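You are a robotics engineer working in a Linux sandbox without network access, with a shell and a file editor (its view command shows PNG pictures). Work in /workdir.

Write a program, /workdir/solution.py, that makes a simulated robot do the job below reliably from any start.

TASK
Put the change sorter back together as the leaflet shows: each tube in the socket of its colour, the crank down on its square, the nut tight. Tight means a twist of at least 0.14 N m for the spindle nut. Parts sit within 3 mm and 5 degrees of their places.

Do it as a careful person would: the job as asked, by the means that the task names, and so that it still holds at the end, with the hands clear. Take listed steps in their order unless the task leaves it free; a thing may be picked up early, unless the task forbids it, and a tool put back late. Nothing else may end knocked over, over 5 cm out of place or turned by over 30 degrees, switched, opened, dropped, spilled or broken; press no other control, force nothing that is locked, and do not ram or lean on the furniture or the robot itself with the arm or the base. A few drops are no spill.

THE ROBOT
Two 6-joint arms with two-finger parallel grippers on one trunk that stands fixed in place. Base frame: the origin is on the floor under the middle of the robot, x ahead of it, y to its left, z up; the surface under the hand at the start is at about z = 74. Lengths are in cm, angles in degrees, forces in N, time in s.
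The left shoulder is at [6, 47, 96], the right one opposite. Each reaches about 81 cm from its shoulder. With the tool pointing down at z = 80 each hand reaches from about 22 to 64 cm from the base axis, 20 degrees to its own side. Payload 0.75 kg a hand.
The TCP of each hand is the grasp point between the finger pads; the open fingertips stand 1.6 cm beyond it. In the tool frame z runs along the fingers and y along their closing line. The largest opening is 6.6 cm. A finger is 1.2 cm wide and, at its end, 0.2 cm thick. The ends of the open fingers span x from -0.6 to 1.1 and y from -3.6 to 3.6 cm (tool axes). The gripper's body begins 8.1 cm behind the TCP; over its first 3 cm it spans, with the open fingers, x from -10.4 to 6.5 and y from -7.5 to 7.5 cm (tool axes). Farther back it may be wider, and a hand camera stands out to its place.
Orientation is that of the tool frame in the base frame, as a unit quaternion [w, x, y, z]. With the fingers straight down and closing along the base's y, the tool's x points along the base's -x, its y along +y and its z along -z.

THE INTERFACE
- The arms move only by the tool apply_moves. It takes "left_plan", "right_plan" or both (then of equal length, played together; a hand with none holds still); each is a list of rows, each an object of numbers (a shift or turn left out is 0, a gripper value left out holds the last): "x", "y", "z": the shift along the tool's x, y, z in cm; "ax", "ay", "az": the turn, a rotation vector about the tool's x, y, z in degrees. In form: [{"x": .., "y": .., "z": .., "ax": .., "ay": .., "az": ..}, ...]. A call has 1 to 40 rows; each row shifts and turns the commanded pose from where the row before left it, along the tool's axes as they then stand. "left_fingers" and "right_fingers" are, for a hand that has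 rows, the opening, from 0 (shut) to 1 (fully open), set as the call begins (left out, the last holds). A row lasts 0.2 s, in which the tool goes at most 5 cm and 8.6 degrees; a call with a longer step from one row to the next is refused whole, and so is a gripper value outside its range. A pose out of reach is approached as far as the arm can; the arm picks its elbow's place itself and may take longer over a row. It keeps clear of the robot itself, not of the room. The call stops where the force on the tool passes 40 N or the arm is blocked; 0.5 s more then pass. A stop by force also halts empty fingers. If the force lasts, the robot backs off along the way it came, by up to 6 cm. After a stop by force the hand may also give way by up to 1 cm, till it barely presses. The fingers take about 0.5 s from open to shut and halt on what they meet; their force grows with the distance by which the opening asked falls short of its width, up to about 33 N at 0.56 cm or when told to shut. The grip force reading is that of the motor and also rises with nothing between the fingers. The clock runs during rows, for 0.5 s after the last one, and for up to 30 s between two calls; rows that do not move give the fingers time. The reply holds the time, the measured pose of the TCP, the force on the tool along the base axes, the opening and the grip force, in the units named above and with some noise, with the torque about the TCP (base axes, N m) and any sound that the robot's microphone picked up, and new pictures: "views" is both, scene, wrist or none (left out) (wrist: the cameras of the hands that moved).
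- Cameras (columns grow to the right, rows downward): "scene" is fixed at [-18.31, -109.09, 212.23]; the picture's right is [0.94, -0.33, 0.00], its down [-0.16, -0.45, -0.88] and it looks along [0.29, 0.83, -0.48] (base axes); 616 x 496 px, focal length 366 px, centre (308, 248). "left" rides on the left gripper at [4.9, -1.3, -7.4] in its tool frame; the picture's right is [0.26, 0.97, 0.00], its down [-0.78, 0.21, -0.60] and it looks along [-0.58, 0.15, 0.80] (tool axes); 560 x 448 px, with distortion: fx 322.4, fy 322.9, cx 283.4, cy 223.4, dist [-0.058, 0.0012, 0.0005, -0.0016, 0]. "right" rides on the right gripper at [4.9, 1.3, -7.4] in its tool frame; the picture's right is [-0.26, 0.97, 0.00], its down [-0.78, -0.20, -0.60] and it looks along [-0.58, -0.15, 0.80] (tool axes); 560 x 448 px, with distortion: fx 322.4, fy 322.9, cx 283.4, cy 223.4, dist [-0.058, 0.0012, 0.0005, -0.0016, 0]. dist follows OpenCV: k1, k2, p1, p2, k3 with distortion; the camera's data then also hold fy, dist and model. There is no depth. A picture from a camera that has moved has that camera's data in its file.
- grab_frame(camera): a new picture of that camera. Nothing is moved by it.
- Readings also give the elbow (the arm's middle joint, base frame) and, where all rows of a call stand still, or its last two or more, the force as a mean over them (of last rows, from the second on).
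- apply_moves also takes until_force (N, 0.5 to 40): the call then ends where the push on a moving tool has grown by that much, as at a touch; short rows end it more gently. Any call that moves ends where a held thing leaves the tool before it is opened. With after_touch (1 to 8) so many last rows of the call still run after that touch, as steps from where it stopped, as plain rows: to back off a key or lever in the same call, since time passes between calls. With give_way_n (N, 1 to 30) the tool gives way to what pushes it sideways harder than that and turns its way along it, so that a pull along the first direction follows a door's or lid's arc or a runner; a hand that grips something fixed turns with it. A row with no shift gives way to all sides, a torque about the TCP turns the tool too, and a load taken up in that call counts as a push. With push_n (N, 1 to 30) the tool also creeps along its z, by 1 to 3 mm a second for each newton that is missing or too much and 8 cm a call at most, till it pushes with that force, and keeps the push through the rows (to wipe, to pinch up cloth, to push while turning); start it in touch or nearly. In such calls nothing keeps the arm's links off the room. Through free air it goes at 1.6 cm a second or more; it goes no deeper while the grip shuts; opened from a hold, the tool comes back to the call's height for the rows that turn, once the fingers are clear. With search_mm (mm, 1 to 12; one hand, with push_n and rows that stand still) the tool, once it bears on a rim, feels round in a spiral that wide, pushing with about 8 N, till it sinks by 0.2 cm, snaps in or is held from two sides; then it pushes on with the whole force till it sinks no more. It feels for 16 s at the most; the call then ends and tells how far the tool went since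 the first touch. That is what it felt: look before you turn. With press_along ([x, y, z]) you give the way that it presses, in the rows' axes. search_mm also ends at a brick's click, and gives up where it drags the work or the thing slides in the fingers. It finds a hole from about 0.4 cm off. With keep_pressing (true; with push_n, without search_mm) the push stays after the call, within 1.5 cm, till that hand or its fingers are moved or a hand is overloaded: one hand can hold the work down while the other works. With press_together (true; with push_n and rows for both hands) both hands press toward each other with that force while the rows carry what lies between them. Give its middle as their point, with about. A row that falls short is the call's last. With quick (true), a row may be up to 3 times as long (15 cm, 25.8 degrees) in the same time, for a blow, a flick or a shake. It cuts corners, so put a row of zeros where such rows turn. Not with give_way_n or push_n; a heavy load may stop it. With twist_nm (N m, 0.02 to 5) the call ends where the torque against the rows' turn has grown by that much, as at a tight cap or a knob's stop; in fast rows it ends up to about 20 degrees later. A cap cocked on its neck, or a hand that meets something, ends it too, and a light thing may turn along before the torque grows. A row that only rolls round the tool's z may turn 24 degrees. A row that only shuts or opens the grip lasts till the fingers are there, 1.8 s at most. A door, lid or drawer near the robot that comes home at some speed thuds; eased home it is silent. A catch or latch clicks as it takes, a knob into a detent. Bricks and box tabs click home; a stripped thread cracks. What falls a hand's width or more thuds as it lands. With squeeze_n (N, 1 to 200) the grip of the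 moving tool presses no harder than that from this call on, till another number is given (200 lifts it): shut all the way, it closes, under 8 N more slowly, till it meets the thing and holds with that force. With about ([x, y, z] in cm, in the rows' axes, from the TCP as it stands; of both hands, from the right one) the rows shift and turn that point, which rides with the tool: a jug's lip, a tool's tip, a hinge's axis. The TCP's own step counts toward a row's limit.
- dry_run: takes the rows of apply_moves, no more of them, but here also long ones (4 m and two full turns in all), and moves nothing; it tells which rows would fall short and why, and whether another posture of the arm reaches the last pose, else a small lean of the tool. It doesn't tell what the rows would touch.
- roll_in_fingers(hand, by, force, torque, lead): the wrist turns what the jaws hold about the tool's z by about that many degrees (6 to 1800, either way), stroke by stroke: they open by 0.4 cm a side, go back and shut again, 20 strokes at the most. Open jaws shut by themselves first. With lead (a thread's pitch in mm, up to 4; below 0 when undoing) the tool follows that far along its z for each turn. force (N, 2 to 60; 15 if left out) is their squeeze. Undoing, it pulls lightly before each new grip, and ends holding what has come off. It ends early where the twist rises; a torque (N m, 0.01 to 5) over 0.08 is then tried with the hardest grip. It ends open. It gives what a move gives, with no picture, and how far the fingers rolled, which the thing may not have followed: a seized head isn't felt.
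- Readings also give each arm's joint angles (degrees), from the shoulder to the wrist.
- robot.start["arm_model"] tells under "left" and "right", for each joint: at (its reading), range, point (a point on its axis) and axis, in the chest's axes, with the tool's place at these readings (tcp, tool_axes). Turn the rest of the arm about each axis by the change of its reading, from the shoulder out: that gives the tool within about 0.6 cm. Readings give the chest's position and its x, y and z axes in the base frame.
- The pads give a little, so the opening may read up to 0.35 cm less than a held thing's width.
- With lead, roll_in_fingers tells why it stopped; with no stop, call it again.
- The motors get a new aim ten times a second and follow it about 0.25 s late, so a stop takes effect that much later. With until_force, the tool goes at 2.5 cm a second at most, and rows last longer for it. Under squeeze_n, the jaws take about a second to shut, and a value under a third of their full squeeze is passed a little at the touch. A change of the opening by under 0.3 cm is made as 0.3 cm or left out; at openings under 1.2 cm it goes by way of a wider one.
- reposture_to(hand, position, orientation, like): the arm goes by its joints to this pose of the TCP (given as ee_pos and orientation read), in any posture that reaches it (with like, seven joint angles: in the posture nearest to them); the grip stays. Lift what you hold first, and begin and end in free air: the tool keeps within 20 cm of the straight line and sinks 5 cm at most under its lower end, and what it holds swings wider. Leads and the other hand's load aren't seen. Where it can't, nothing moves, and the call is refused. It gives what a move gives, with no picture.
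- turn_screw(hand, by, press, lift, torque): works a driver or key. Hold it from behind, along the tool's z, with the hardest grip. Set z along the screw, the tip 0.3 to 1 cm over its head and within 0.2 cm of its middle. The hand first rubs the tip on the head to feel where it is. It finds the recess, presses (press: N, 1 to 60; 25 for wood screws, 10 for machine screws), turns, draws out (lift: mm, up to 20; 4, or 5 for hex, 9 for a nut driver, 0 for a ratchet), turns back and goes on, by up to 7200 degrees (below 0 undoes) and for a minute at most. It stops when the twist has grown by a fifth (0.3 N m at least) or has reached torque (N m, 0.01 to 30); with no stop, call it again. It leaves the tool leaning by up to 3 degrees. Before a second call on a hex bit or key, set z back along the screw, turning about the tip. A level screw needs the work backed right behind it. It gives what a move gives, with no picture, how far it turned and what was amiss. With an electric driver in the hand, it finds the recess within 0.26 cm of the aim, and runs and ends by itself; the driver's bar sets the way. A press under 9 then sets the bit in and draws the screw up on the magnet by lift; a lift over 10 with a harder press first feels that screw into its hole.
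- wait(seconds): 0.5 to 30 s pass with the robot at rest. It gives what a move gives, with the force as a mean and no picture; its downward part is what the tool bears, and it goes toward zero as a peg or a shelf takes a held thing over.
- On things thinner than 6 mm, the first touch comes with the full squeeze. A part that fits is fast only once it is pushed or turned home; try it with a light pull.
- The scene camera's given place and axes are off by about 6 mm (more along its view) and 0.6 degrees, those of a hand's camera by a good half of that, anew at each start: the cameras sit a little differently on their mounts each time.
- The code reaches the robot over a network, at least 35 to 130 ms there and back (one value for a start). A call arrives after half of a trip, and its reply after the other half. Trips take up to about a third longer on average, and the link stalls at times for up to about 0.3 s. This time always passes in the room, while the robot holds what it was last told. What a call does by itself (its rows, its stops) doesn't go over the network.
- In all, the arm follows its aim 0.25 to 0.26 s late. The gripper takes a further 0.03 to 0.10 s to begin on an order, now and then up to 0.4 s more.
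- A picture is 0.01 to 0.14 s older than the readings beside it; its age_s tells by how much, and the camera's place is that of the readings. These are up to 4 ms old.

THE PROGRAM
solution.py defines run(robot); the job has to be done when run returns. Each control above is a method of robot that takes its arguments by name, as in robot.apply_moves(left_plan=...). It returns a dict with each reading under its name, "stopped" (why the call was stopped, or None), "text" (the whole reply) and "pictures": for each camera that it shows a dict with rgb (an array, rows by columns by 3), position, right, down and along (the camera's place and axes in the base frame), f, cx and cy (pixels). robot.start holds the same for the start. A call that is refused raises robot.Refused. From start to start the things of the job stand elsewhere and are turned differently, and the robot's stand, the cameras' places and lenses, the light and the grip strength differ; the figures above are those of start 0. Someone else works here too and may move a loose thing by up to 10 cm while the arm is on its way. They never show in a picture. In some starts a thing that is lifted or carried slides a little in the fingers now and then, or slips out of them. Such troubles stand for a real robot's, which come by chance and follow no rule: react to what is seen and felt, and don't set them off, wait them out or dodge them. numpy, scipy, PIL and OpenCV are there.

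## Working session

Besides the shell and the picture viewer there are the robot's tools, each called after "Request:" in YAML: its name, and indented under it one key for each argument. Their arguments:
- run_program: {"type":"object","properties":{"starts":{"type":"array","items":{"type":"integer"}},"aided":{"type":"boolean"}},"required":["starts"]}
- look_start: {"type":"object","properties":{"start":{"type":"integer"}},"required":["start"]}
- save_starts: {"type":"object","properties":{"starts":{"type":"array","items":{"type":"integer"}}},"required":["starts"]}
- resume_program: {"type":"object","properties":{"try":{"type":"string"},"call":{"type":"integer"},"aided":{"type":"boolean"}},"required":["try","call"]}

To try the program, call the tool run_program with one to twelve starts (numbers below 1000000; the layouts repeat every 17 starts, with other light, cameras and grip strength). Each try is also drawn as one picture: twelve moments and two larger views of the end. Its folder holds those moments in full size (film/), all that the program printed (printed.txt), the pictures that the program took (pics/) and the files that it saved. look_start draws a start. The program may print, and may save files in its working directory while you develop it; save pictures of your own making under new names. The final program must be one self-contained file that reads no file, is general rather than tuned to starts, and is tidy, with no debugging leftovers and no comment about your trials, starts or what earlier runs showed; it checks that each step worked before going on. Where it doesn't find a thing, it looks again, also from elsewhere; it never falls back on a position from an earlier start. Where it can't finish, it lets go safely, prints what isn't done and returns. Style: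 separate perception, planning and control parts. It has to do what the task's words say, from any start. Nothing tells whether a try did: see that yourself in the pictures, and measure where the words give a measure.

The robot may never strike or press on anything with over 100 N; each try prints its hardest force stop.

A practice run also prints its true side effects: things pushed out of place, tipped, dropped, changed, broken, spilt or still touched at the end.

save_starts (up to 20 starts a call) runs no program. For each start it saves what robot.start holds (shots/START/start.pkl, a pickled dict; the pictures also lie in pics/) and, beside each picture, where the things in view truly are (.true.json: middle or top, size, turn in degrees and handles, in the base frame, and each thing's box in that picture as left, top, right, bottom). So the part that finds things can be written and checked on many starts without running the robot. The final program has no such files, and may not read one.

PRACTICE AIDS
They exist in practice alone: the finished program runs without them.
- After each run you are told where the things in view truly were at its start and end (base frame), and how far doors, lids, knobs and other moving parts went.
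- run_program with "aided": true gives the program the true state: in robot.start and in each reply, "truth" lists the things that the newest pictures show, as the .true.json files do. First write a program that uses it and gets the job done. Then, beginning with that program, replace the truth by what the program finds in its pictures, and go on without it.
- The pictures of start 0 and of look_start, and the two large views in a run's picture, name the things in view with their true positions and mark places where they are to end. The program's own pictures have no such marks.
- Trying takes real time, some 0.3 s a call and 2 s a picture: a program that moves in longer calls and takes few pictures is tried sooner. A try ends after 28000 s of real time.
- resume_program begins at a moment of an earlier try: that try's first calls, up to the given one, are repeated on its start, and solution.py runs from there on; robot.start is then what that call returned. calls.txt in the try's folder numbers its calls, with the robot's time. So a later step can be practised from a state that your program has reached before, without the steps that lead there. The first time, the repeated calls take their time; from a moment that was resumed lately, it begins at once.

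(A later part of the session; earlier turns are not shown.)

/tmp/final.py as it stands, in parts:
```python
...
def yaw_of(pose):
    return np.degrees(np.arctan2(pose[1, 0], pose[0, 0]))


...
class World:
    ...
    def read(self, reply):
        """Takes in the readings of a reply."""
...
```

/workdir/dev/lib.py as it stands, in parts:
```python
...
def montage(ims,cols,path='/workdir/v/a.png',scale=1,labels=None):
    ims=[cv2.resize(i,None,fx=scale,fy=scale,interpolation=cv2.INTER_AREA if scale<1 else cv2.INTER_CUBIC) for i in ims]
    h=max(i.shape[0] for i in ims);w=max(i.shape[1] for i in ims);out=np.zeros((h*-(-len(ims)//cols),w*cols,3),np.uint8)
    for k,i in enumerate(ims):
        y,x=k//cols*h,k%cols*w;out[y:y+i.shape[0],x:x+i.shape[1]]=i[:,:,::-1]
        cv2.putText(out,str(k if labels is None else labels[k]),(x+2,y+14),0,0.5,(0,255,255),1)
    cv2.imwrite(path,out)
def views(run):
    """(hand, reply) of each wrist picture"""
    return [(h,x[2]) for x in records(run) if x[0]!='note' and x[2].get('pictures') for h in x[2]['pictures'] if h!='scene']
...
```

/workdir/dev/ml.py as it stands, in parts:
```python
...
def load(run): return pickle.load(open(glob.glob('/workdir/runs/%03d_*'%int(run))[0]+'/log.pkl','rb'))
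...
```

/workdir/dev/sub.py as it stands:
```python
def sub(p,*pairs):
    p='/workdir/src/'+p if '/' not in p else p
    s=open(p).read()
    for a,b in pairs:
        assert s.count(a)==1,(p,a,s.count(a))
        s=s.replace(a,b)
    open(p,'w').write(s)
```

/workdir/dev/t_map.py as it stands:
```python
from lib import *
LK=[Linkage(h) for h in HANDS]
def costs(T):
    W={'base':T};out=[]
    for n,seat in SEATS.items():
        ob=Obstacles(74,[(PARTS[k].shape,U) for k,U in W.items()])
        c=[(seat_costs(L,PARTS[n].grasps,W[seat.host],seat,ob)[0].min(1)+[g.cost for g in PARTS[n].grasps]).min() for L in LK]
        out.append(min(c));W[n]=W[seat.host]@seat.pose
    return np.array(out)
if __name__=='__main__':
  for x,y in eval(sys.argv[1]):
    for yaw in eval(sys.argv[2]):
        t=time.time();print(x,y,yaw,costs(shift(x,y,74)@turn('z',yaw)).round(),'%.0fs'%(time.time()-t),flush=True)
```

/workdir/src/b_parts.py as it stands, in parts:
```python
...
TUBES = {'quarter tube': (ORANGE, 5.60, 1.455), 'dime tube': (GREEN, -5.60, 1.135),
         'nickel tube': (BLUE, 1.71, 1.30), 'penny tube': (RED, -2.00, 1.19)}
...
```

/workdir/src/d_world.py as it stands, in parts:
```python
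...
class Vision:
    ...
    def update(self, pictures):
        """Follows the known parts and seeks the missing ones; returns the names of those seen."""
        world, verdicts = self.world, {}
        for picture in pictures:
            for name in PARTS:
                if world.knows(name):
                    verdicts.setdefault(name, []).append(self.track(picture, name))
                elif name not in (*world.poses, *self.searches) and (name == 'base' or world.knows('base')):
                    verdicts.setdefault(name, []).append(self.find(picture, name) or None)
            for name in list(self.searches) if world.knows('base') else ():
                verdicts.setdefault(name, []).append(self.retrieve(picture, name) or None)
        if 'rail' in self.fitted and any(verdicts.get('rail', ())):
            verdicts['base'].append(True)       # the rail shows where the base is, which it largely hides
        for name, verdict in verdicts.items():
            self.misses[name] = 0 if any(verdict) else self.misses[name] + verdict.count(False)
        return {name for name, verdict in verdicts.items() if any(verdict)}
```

View /workdir/runs/042_start442/film.png

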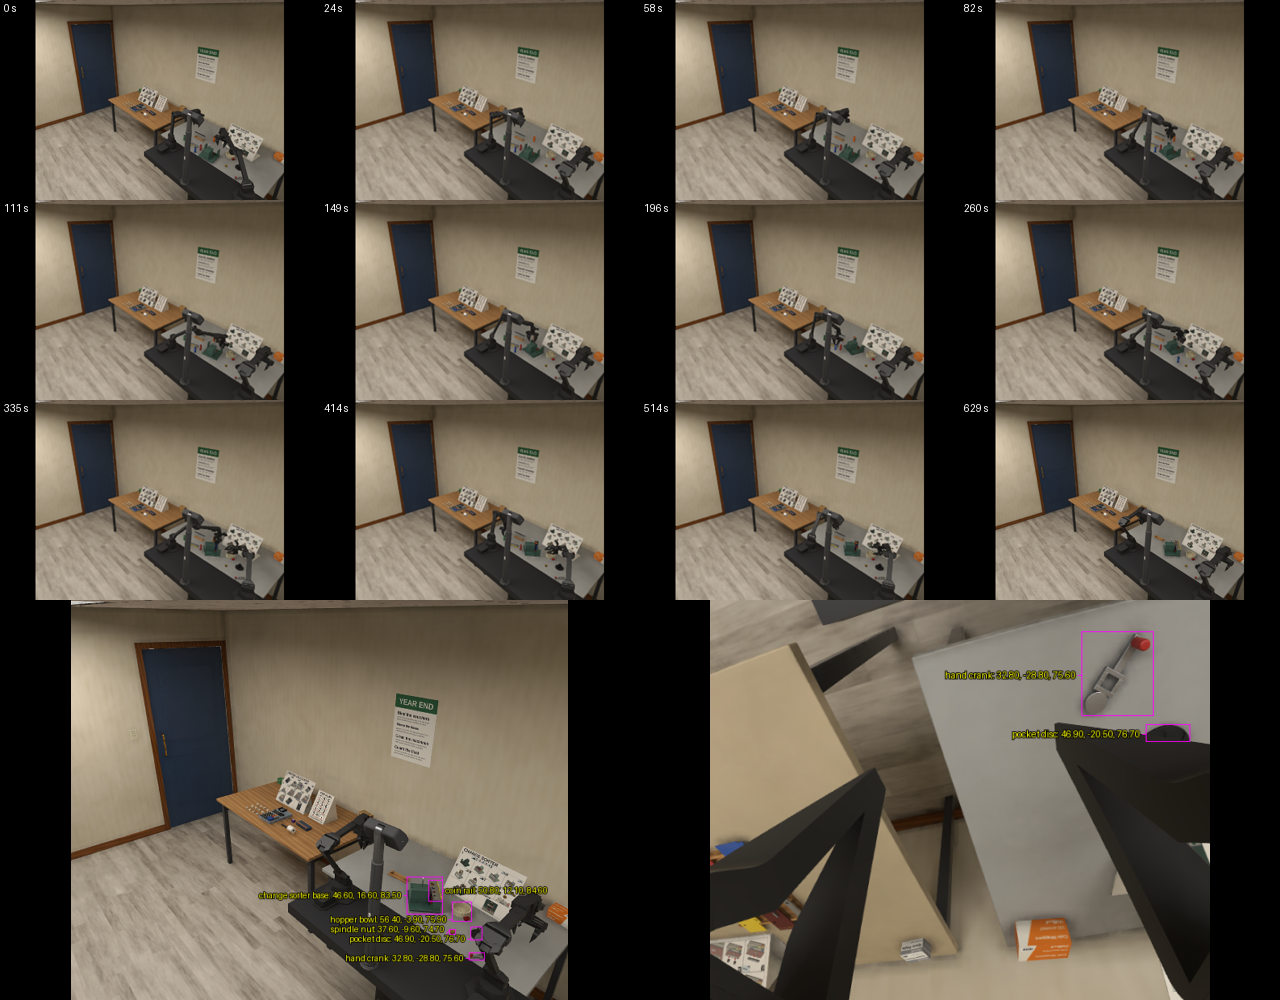

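```bash
cd /workdir/dev; python3 - <<'E'
from sub import sub
sub('d_world.py',('''            verdicts['base'].append(True)       # the rail shows where the base is, which it largely hides
''','''            for name in ('base', *TUBES):       # the rail shows where these are, which it largely hides
                verdicts[name].append(True)
'''))
E
cd ../runs; for d in 031* 032* 034* 035* 037* 038* 040* 041*; do [ -f $d/log.txt ] && grep -H -E "left the tool|found |lose |DEFEAT" $d/log.txt | sed 's/the [a-z]* arm was stopped (stopped in//; s/; the commanded.*//; s/log.txt//' | cut -c1-140; done; ls
```

```text
031_start51/:403  942 stroke cut short  row 5 (left hand): the held thing left the tool
031_start55/:343  767 stroke cut short  row 6 (right hand): the held thing left the tool
031_start55/:353  791 stroke cut short  row 5 (right hand): the held thing left the tool
031_start55/:359  801 stroke cut short  row 6 (right hand): the held thing left the tool
031_start57/:341  776 stroke cut short  row 14 (right hand): the held thing left the tool
031_start57/:347  789 trouble  row 3 (right hand): the held thing left the tool
031_start57/:427  968 stroke cut short  row 12 (right hand): the held thing left the tool
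031_start60/: 10   25 lose dime tube
031_start60/:403  993 stroke cut short  row 3 (left hand): the held thing left the tool
031_start60/:426 1034 stroke cut short  row 4 (left hand): the held thing left the tool
031_start62/:258  545 trouble  row 9 (right hand): the held thing left the tool
031_start62/:260  546 lose crank
031_start63/:155  350 lose base
031_start64/: 40   91 lose base
031_start64/:174  409 lose bowl
031_start64/:290  676 lose base
032_start48/:268  564 trouble  row 5 (right hand): the held thing left the tool
032_start48/:270  566 lose nut
032_start49/:Refused: it found no way there; nothing moved
035_start54/:166  387 lose bowl
035_start56/:117  278 trouble  row 6 (left hand): the held thing left the tool
035_start56/:118  278 lose shield
035_start61/:124  297 trouble  row 6 (left hand): the held thing left the tool
035_start61/:125  298 lose shield
035_start68/: 31   82 trouble  row 9 (left hand): the held thing left the tool
035_start68/: 32   83 lose quarter tube
035_start70/:164  355 trouble  row 7 (right hand): the held thing left the tool
035_start70/:166  356 lose bowl
035_start70/:262  588 lose nut
035_start70/:442 1085 trouble in seat  row 9 (right hand): the held thing left the tool
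035_start70/:487 1212 trouble in seat  row 8 (right hand): the held thing left the tool
035_start74/:626 1383 trouble  row 3 (left hand): the held thing left the tool
035_start81/:137  334 trouble  row 6 (left hand): the held thing left the tool
035_start81/:138  335 lose shield
037_start311/: 35   89 lose base
037_start312/:157  374 lose base
037_start313/: 10   25 lose base
037_start313/: 10   25 lose stand
037_start313/: 26   74 lose quarter tube
037_start313/: 38  124 lose stand
037_start313/: 78  308 lose rail
037_start313/: 94  384 lose base
037_start313/:108  473 lose base
037_start313/:110  478 DEFEAT quarter tube not found: base, quarter tube, stand, shield, rail
037_start315/:235  530 lose disc
037_start315/:240  550 found disc table [ 43.41 -47.18   0.02] z [-0. -0.  1.] yaw 32.75 1.17
037_start317/:140  310 lose rail
037_start317/:150  362 found rail table [56.45 23.28 -0.22] z [-0.03  0.01  1.  ] yaw -93.76 1.95
037_start318/:252  577 lose disc
037_start318/:336 1068 DEFEAT disc not found: disc
037_start319/:140  362 trouble  row 6 (left hand): the held thing left the tool
037_start319/:141  363 lose shield
037_start319/:149  387 found shield stand [57.06 30.69  0.36] z [-0.05  0.01  1.  ] yaw 78.28 1.37
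037_start319/:309  786 trouble  row 6 (right hand): the held thing left the tool
037_start319/:311  788 lose nut
037_start319/:318  810 found nut table [ 41.05 -12.94   0.09] z [0.05 0.01 1.  ] yaw 62.17 1.47
037_start320/:150  332 trouble  row 5 (left hand): the held thing left the tool
037_start320/:151  333 lose rail
037_start320/:159  359 found rail table [45.32 25.31 -0.01] z [0.01 0.   1.  ] yaw -70.22 1.35
038_start325/:456 1039 lose base
038_start327/:191  433 lose crank
038_start327/:196  451 found crank table [ 31.35 -25.16  -0.05] z [ 0. -0.  1.] yaw -116.80 1.35
038_start331/:143  309 trouble  row 6 (right hand): the held thing left the tool
038_start331/:145  310 lose rail
038_start331/:152  332 found rail table [37.22  0.95  0.02] z [0.01 0.   1.  ] yaw -67.16 1.50
038_start332/:243  559 lose crank
038_start332/:250  586 found crank table [ 33.58 -30.28   0.01] z [ 0. -0.  1.] yaw -90.74 1.90
038_start332/:283  692 trouble  row 7 (right hand): the held thing left the tool
038_start332/:285  694 lose nut
038_start332/:292  717 found nut table [ 46.04 -34.18  -0.15] z [ 0.   -0.02  1.  ] yaw -98.74 1.55
038_start332/:458 1104 trouble in seat  row 7 (right hand): the held thing left the tool
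038_start332/:853 1884 DEFEAT nut the nut could not be fitted
038_start337/:303  682 trouble in seat  row 5 (right hand): the held thing left the tool
041_start340/:157  354 trouble  row 36 (left hand): the held thing left the tool
041_start340/:158  355 lose rail
041_start340/:166  377 found rail table [44.1  14.31  9.86] z [0.05 0.02 1.  ] yaw 106.85 1.40
041_start341/:176  445 trouble  row 5 (left hand): the held thing left the tool
041_start341/:177  446 lose shield
041_start341/:185  467 found shield table [71.15 20.57  2.62] z [ 0.9   0.25 -0.34] yaw 105.68 1.37
041_start341/:185  467 DEFEAT shield no grasp for the shield
041_start343/:151  337 lose bowl
041_start343/:156  352 found bowl table [ 55.11 -13.8   -0.13] z [-0.01 -0.    1.  ] yaw -143.32 1.73
041_start346/: 61  138 DEFEAT nickel tube no grasp for the nickel tube
041_start347/: 61  149 lose bowl
041_start347/: 68  188 found bowl table [ 50.12 -22.67   0.01] z [-0.  0.  1.] yaw 121.16 2.12
041_start350/: 85  200 lose rail
041_start350/: 92  224 found rail table [44.36 22.48 -0.01] z [-0.02  0.01  1.  ] yaw 83.84 2.06
041_start351/:185  392 lose bowl
041_start351/:190  409 found bowl table [ 61.77 -25.8   -0.11] z [-0.01 -0.01  1.  ] yaw -8.15 2.02
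002_start0
003_start0
004_start2
005_start7
006_start8
007_start1
007_start3
008_start1
008_start3
009_start7
010_start7
012_start17
012_start18
013_start19
013_start20
013_start21
013_start22
013_start23
013_start24
013_start25
013_start26
014_start27
014_start28
014_start29
014_start30
014_start31
014_start32
014_start33
014_start34
015_start19
015_start20
015_start21
015_start22
016_start19
016_start20
017_start20
017_start22
017_start24
017_start27
018_start20
018_start22
018_start24
018_start27
019_start27
020_start20
021_start27
022_start20
023_start20
024_start37
024_start39
024_start42
024_start44
025_start37
025_start41
025_start42
025_start44
026_start41
027_start41
028_start41
029_start41
030_start42
031_start51
031_start53
031_start55
031_start57
031_start60
031_start62
031_start63
031_start64
032_start48
032_start49
032_start50
032_start52
033_start49
034_start62
035_start54
035_start56
035_start58
035_start59
035_start61
035_start66
035_start68
035_start70
035_start72
035_start74
035_start80
035_start81
036_start102
036_start104
036_start105
036_start106
037_start307
037_start311
037_start312
037_start313
037_start314
037_start315
037_start316
037_start317
037_start318
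037_start319
037_start320
037_start321
038_start324
038_start325
038_start326
038_start327
038_start328
038_start329
038_start330
038_start331
038_start332
038_start333
038_start335
038_start337
039_start333
040_start332
041_start340
041_start341
041_start342
041_start343
041_start344
041_start345
041_start346
041_start347
041_start348
041_start349
041_start350
041_start351
042_start408
042_start425
042_start442
042_start459
043_start341
044_start346
```

```bash
cd /workdir/runs; ls 035_start56 035_start61 035_start81 | head -60; for s in 56 61 81; do tail -4 035_start$s/log.txt; done; grep -h -E "shield" 036*/log.txt | grep -E "DROP|found|DEFEAT|done"; cat ../dev/t_fall.py | head -40; df -h /workdir | tail -1
```

```text
035_start56:
calls.txt
cp_107.pkl
cp_17.pkl
cp_32.pkl
cp_40.pkl
cp_54.pkl
cp_61.pkl
cp_76.pkl
cp_83.pkl
cp_99.pkl
film.png
final_state.pkl
log.txt
looks.txt
printed.txt
rec.pkl
solution.py

035_start61:
calls.txt
cp_103.pkl
cp_111.pkl
cp_17.pkl
cp_32.pkl
cp_40.pkl
cp_56.pkl
cp_64.pkl
cp_80.pkl
cp_88.pkl
film.png
final_state.pkl
log.txt
looks.txt
printed.txt
rec.pkl
solution.py

035_start81:
calls.txt
cp_106.pkl
cp_120.pkl
cp_127.pkl
cp_17.pkl
cp_31.pkl
cp_50.pkl
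cp_58.pkl
cp_74.pkl
cp_82.pkl
cp_98.pkl
film.png
final_state.pkl
log.txt
looks.txt
printed.txt
solution.py
115  275 grip shield 0.32 0.40 [-0.03 0.00 -0.01 | -0.0 0.1 0.0]
117  278 trouble the left arm was stopped (stopped in row 6 (left hand): the held thing left the tool; the commanded pose is now the measured one)
118  278 lose shield
195  502 UNDONE ['shield', 'rail', 'bowl', 'disc', 'crank', 'nut']
121  288 station shield base left 1.58 0.00
124  297 trouble the left arm was stopped (stopped in row 6 (left hand): the held thing left the tool; the commanded pose is now the measured one)
125  298 lose shield
202  512 UNDONE ['shield', 'rail', 'bowl', 'disc', 'crank', 'nut']
135  332 grip shield 0.29 0.40 [0.01 0.00 -0.05 | -0.0 -0.2 -0.0]
137  334 trouble the left arm was stopped (stopped in row 6 (left hand): the held thing left the tool; the commanded pose is now the measured one)
138  335 lose shield
215  555 UNDONE ['shield', 'rail', 'bowl', 'disc', 'crank', 'nut']
214  544 DROP shield [45.62 15.65 86.99] 0.00
225  574 found shield table [47.23 15.81 -0.26] z [0.99 0.1  0.06] yaw 95.50 1.72
225  574 DEFEAT shield no grasp for the shield
225  574 CHECKPOINT done shield
189  424 CHECKPOINT done shield
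242  578 DROP shield [58.71 30.18 84.8 ] 0.00
260  680 found shield table [60.44 35.36  2.98] z [-0.9  -0.27 -0.35] yaw -73.83 2.26
260  680 DEFEAT shield no grasp for the shield
260  680 CHECKPOINT done shield
181  427 DROP shield [58.12 29.04 87.02] 0.00
190  450 found shield table [57.99 29.52  0.29] z [0.05 0.03 1.  ] yaw -58.78 1.73
218  525 CHECKPOINT done shield
from lib import *
LK=[Linkage(h) for h in HANDS];rng=np.random.default_rng(0)
def scene(s,name):
    W=layout(s);W.pop('leaflet',None);home=W[name]
    for n in SEATS:
        if n==name: break
        W[n]=W[SEATS[n].host]@SEATS[n].pose
    return W,home,Obstacles(74,[(PARTS[k].shape,T) for k,T in W.items() if k!=name]+[(Workbench.LEAFLET,shift(z=74)),(PLINTH,np.eye(4))])
def fallen(s,name,roll):
    W,home,ob=scene(s,name);sh=PARTS[name].shape
    while True:
        xy=home[:2,3]+rng.uniform(0,1)*(W['base'][:2,3]-home[:2,3])+rng.normal(0,5,2)
        T=shift(*xy,74)@turn('z',rng.uniform(0,360))@sh.resting([roll])[0]
        P=transform(T,sh.samples)
        if Obstacles(0,ob.bodies).clearance(P,0)>0 and P[:,0].min()>20: return W,T,ob
if __name__=='__main__':
  for name,roll in eval(sys.argv[1]):
    o=[];t=time.time()
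    for s in list(range(17))*int(sys.argv[2]):
        W,T,ob=fallen(s,name,roll);seat=SEATS[name];task=(LK,PARTS[name],T,W[seat.host],seat,ob)
        d=plan_transfer(*task);r=plan_righting(LK,PARTS[name]._replace(grasps=[*PARTS[name].grasps,*PARTS[name].righting.grasps]),T,ob,rng)
        o.append((d.cost,r.cost*(-1 if r.hand and lean_of(r.seat.stance)>60 else 1)))
    o=np.array(o);print(name,roll,'direct %.2f right %.2f any %.2f'%(*np.isfinite(o).mean(0),np.isfinite(o).any(1).mean()),np.round(o.T,0),'%.1fs'%((time.time()-t)/len(o)),flush=True)
/dev/vda        252G  4.6G   77G   6% /
```

```bash
cd /workdir/dev; python3 - <<'E'
from lib import *
ims=[];lab=[]
for s in ('035_start56','035_start61'):
    V=views(s);n=len(V)
    for k in (n-34,n-33,n-32,n-30,n-27,n-25):
        h,r=V[k];ims.append(r['pictures'][h]['rgb']);lab.append('%s %d'%(s[-2:],k))
montage(ims,4,scale=.8,labels=lab)
E
```

```text
(no output)
```

View /workdir/v/a.png

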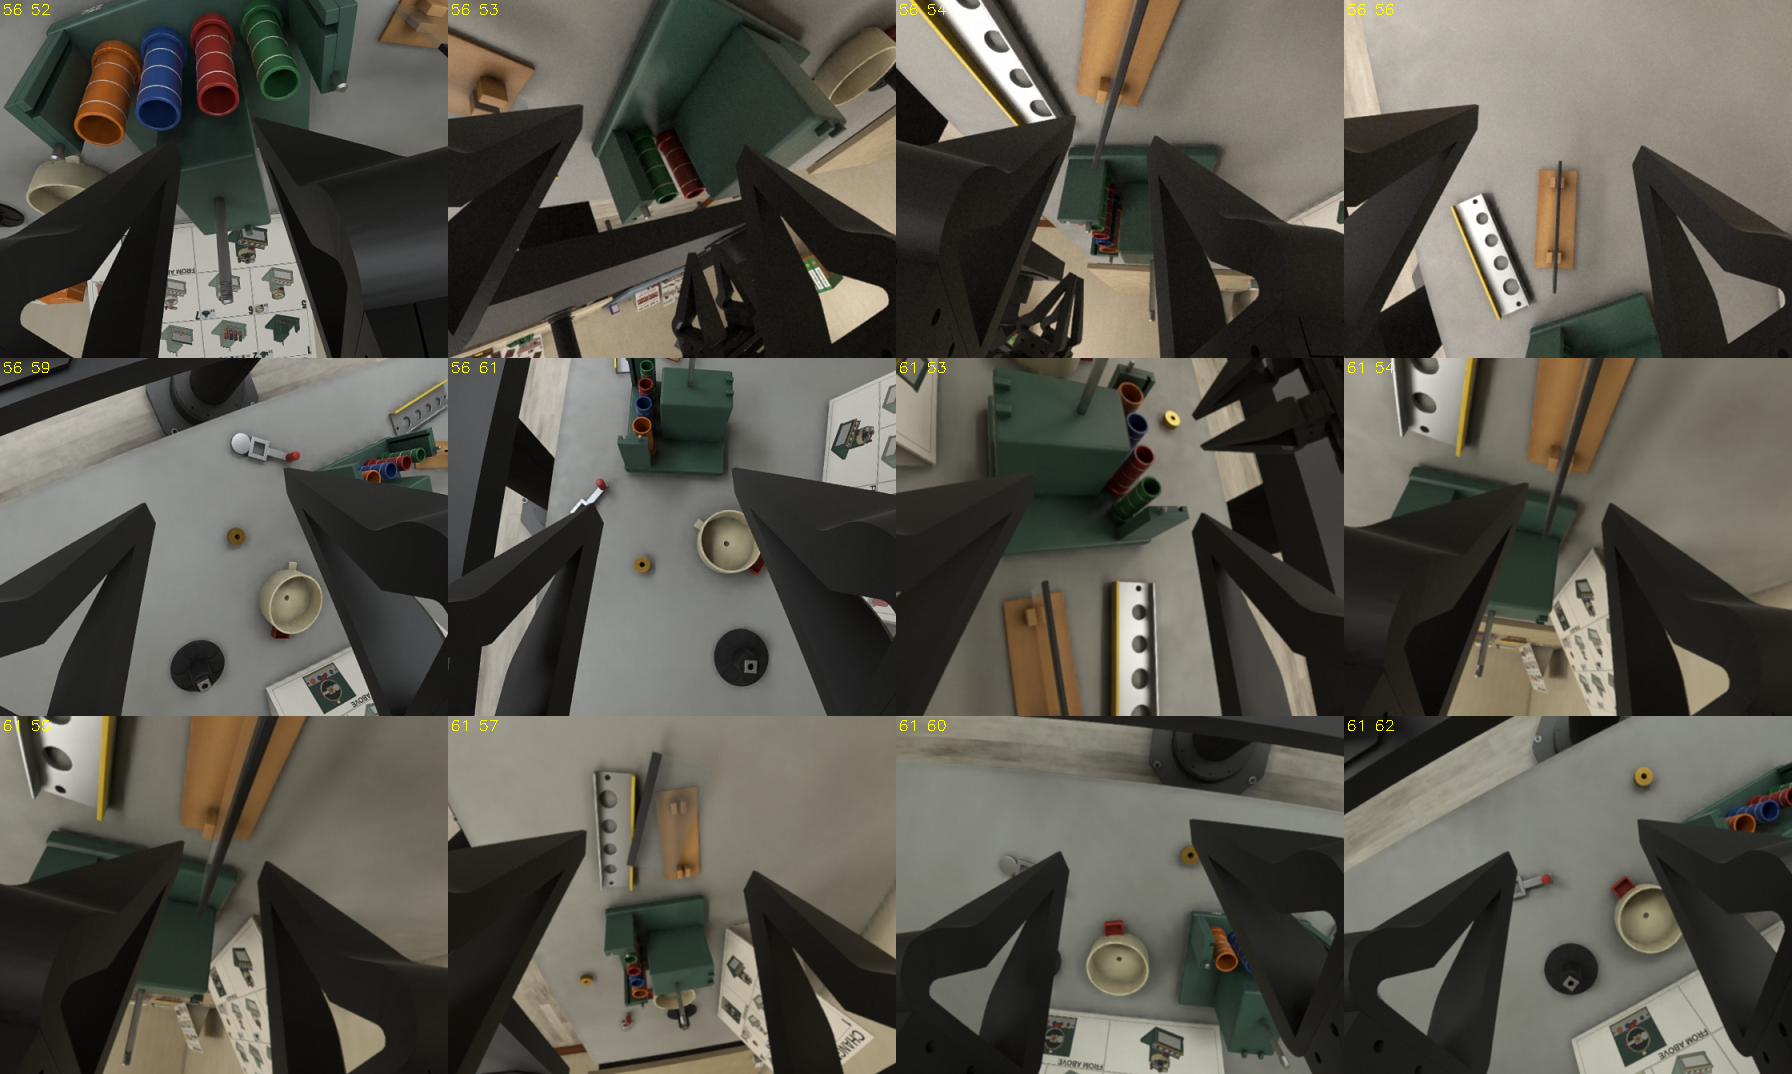

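```bash
cd /workdir/dev; python3 t_map.py "[(x,y) for x in (58,60,62,64) for y in (0,8)]" "(-110,-90,-70,0)" > /tmp/a.txt & python3 - > /tmp/b.txt <<'E'
from lib import *
import re
for d in sorted(glob.glob('/workdir/runs/03[1-9]*')+glob.glob('/workdir/runs/04[12]*')):
    if not os.path.exists(d+'/log.txt') or 'lose base' not in open(d+'/log.txt').read(): continue
    cps=sorted(glob.glob(d+'/cp_*.pkl'),key=lambda f:int(re.findall(r'cp_(\d+)',f)[0]));o=[]
    for f in cps:
        try: P=pickle.load(open(f,'rb'))['world']['poses'].get('base')
        except Exception as e: continue
        if P is not None and (not o or np.linalg.norm(P[:2,3]-o[-1][1])>2): o.append((f.split('cp_')[1][:-4],P[:2,3].round(1),round(yaw_of(P))))
    print(d[-12:],o)
E
wait; cat /tmp/a.txt /tmp/b.txt
```

```text
58 0 -110 [ 3.  6.  3.  5.  5.  3.  4.  5.  6. 24.] 4s
58 0 -90 [ 3.  4.  3.  5.  4.  3.  4.  5. inf 24.] 4s
58 0 -70 [ 5.  3.  4.  5.  4.  3.  4.  5.  6. 23.] 4s
58 0 0 [ 7.  3.  3.  6.  4.  3.  4.  4.  7. 20.] 4s
58 8 -110 [ 5.  3.  3.  4.  3.  2.  3.  3.  4. 17.] 5s
58 8 -90 [ 5.  2.  3.  4.  2.  2.  3.  3.  5. 17.] 4s
58 8 -70 [ 6.  1.  3.  5.  2.  2.  3.  3.  5. 17.] 4s
58 8 0 [ 9.  5.  5. 10.  8.  6.  2.  3.  4. 15.] 4s
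60 0 -110 [ 3.  7.  3.  5.  5.  3.  5.  6.  8. 30.] 3s
60 0 -90 [ 4.  5.  3.  6.  5.  4.  5.  6. inf 28.] 3s
60 0 -70 [ 8.  4.  4.  6.  5.  3.  5.  6.  8. 26.] 3s
60 0 0 [ 7.  4.  4.  6.  5.  3.  4.  4. 11. 22.] 3s
60 8 -110 [ 6.  4.  3.  4.  4.  3.  3.  4.  5. 19.] 4s
60 8 -90 [ 6.  2.  3.  4.  3.  2.  3.  4.  6. 19.] 4s
60 8 -70 [ 6.  2.  3.  5.  3.  2.  3.  3.  5. 18.] 3s
60 8 0 [19.  6.  7. 11. 10.  7.  3.  3.  5. 16.] 3s
62 0 -110 [ 4.  8.  4.  5.  6.  4.  7.  7. inf 32.] 2s
62 0 -90 [ 5.  6.  4.  6.  7.  4.  9.  8. inf 31.] 3s
62 0 -70 [ 9.  5.  6.  6.  6.  4.  7.  7. inf 30.] 2s
62 0 0 [ 8.  6.  4.  6.  6.  4.  5.  5. inf 25.] 2s
62 8 -110 [ 6.  5.  3.  4.  8.  5.  4.  4.  5. 21.] 3s
62 8 -90 [ 6.  3.  3.  5.  4.  3.  4.  4.  6. 20.] 3s
62 8 -70 [ 6.  2.  3.  5.  3.  2.  4.  4.  7. 20.] 3s
62 8 0 [inf  8. 12. 12. inf  7.  3.  3.  5. 18.] 2s
64 0 -110 [ 4.  8.  4.  6.  7.  4. inf 12. inf inf] 2s
64 0 -90 [ 6.  7.  4.  8.  8.  5. inf 12. inf inf] 2s
64 0 -70 [13.  6.  6.  7.  6.  4. inf 12. inf 43.] 2s
64 0 0 [10.  7.  5.  7.  6.  4.  6.  7. inf 30.] 1s
64 8 -110 [ 6.  5.  3.  4. inf  7.  4.  5.  6. 24.] 2s
64 8 -90 [ 6.  5.  3.  5.  5.  3.  4.  5.  9. 24.] 2s
64 8 -70 [ 7.  3.  3.  6.  4.  3.  4.  5. 10. 22.] 2s
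64 8 0 [inf inf inf 14. inf 10.  4.  4.  6. 19.] 2s
/031_start63 [('24', array([55.3, 12.2]), -112)]
/031_start64 [('17', array([45.5,  5.3]), -83)]
036_start104 [('17', array([39.6, -5.4]), -174)]
037_start311 [('17', array([47.2, -4.5]), -89), ('42', array([ 55. , -10.2]), -91)]
037_start312 [('17', array([57.1,  0.2]), -90)]
037_start313 [('22', array([55.5, -7. ]), -90)]
038_start325 [('17', array([39.7, -5.5]), -174), ('497', array([41.2, -8.1]), 177)]
042_start459 [('17', array([37. , 13.2]), 97), ('60', array([54.7, 14.8]), 90), ('73', array([47.3, 18.6]), 133)]
```

```bash
cd /workdir; ls; wc -l src/*; cat dev/mk.sh; cat dev/final.py; cat dev/e22.py
```

```text
dev
pics
runs
shots
solution.py
src
src_old1
src_old2
src_old3
src_old4
src_old5
src_old6
src_old7
start0
v
   223 src/a_geometry.py
   212 src/b_parts.py
   166 src/c_robot.py
   244 src/d_perception.py
   507 src/d_world.py
   388 src/e_planning.py
   120 src/f_control.py
   188 src/g_workbench.py
   202 src/h_delivery.py
   190 src/i_tightening.py
   320 src/j_assembly.py
  2760 total
#!/bin/sh
cd /workdir; cat src/*.py dev/rec.py $1 > solution.py; python3 -c "import ast;ast.parse(open('solution.py').read())"
"""builds the final solution.py: src without the dev notes"""
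import glob,re,ast,sys
s=''.join(open(f).read() for f in sorted(glob.glob('/workdir/src/*.py')))
s=re.sub(r'(?m)^\s*(note|checkpoint)\(.*\)\n','',s) if False else ''.join(l for l in s.splitlines(True) if not re.match(r'\s*(note\(|checkpoint\(|self\.log\b)',l))
s=re.sub(r"except Trouble as trouble:\n(?!\s*print)","except Trouble:\n",s)
s=re.sub(r'\n\n+(# =+\n# )',r'\n\n\n\1',s)
ast.parse(s);open(sys.argv[1] if sys.argv[1:] else '/workdir/solution.py','w').write(s)
# dev: full job with made-up drops for start numbers 100..299; goes on after a tube, shield or rail fails
import re as _re
_S=int(_re.search(r'start(\d+)',_os.getcwd()).group(1))
_rng=np.random.default_rng(_S);_drops={};_skip=set()
if 100<=_S<300:
    for _n in SEATS:
        if _rng.random()<(0.35 if 'tube' in _n else 0.65):
            _u=_rng.random();_drops[_n]=5 if _u<.3 else 7+int(_rng.integers(4,12)) if _u<.9 else 7+int(_rng.integers(12,25))
_send0=Arm._send
def _send(self,rows,**o):
    held=_G['job'].bench.held(self.hand) if 'job' in _G else []
    if held and held[0] in _drops and len(rows)>3:
        name=held[0];d=_drops[name]
        if d>=len(rows): _drops[name]-=len(rows)
        else:
            del _drops[name]
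            _send0(self,rows[:max(d,1)],**o)
            self.note(self.robot.apply_moves(**{self.hand+'_plan':[{}],self.hand+'_fingers':min((self.opening+1.0)/6.6,1)}))
            self.take_over();self.shut();note('DROP',name,_G['job'].world.pose(name)[:3,3],self.opening)
            raise Trouble('made-up drop')
    _send0(self,rows,**o)
Arm._send=_send
_missing0=Workbench.missing
Workbench.missing=lambda s:[n for n in _missing0(s) if n not in _skip]
_fit0=Assembly.fit
def _fit(self,name):
    try: _fit0(self,name)
    except Defeat as e:
        note('DEFEAT',name,e)
        if not (100<=_S<300) or name in('bowl','disc','crank','nut'): raise
        _skip.add(name);self.bench.vision.searches.pop(name,None);self.bench.vision.last_poses.pop(name,None)
Assembly.fit=_fit
RESUME={332:('038_start332',307,['nut'],[])}
def run(robot):
    try:
        if robot.start['clock']>5:
            r,n,todo,lost=RESUME[_S];_drops.clear()
            j=begin(robot,(r,n));j.bench.vision.searches={}
            for a in j.bench.arms.values(): a.take_over()
            j.recover()
            try:
                for n in todo: j.fit(n);checkpoint('done '+n)
                j.bench.vision.fitted['crank']=j.bench.vision.fitted['crank']@turn('z',30);j.centre_crank()
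            except (Trouble,Defeat) as e: note('TROUBLE',e)
            j.withdraw()
        else:
            j=begin(robot);note('drops',_drops);note('UNDONE',j.run())
    except Exception: note(_tb.format_exc())
run 039: crank play +-4.5..5.3 deg -> Centring step added; rec.pkl files >40MB were lost in a restart
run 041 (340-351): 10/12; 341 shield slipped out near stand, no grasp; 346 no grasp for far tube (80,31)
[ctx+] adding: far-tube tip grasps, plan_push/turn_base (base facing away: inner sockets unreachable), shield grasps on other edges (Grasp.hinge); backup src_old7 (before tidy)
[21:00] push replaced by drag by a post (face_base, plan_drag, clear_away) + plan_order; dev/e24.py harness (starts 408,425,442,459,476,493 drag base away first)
```

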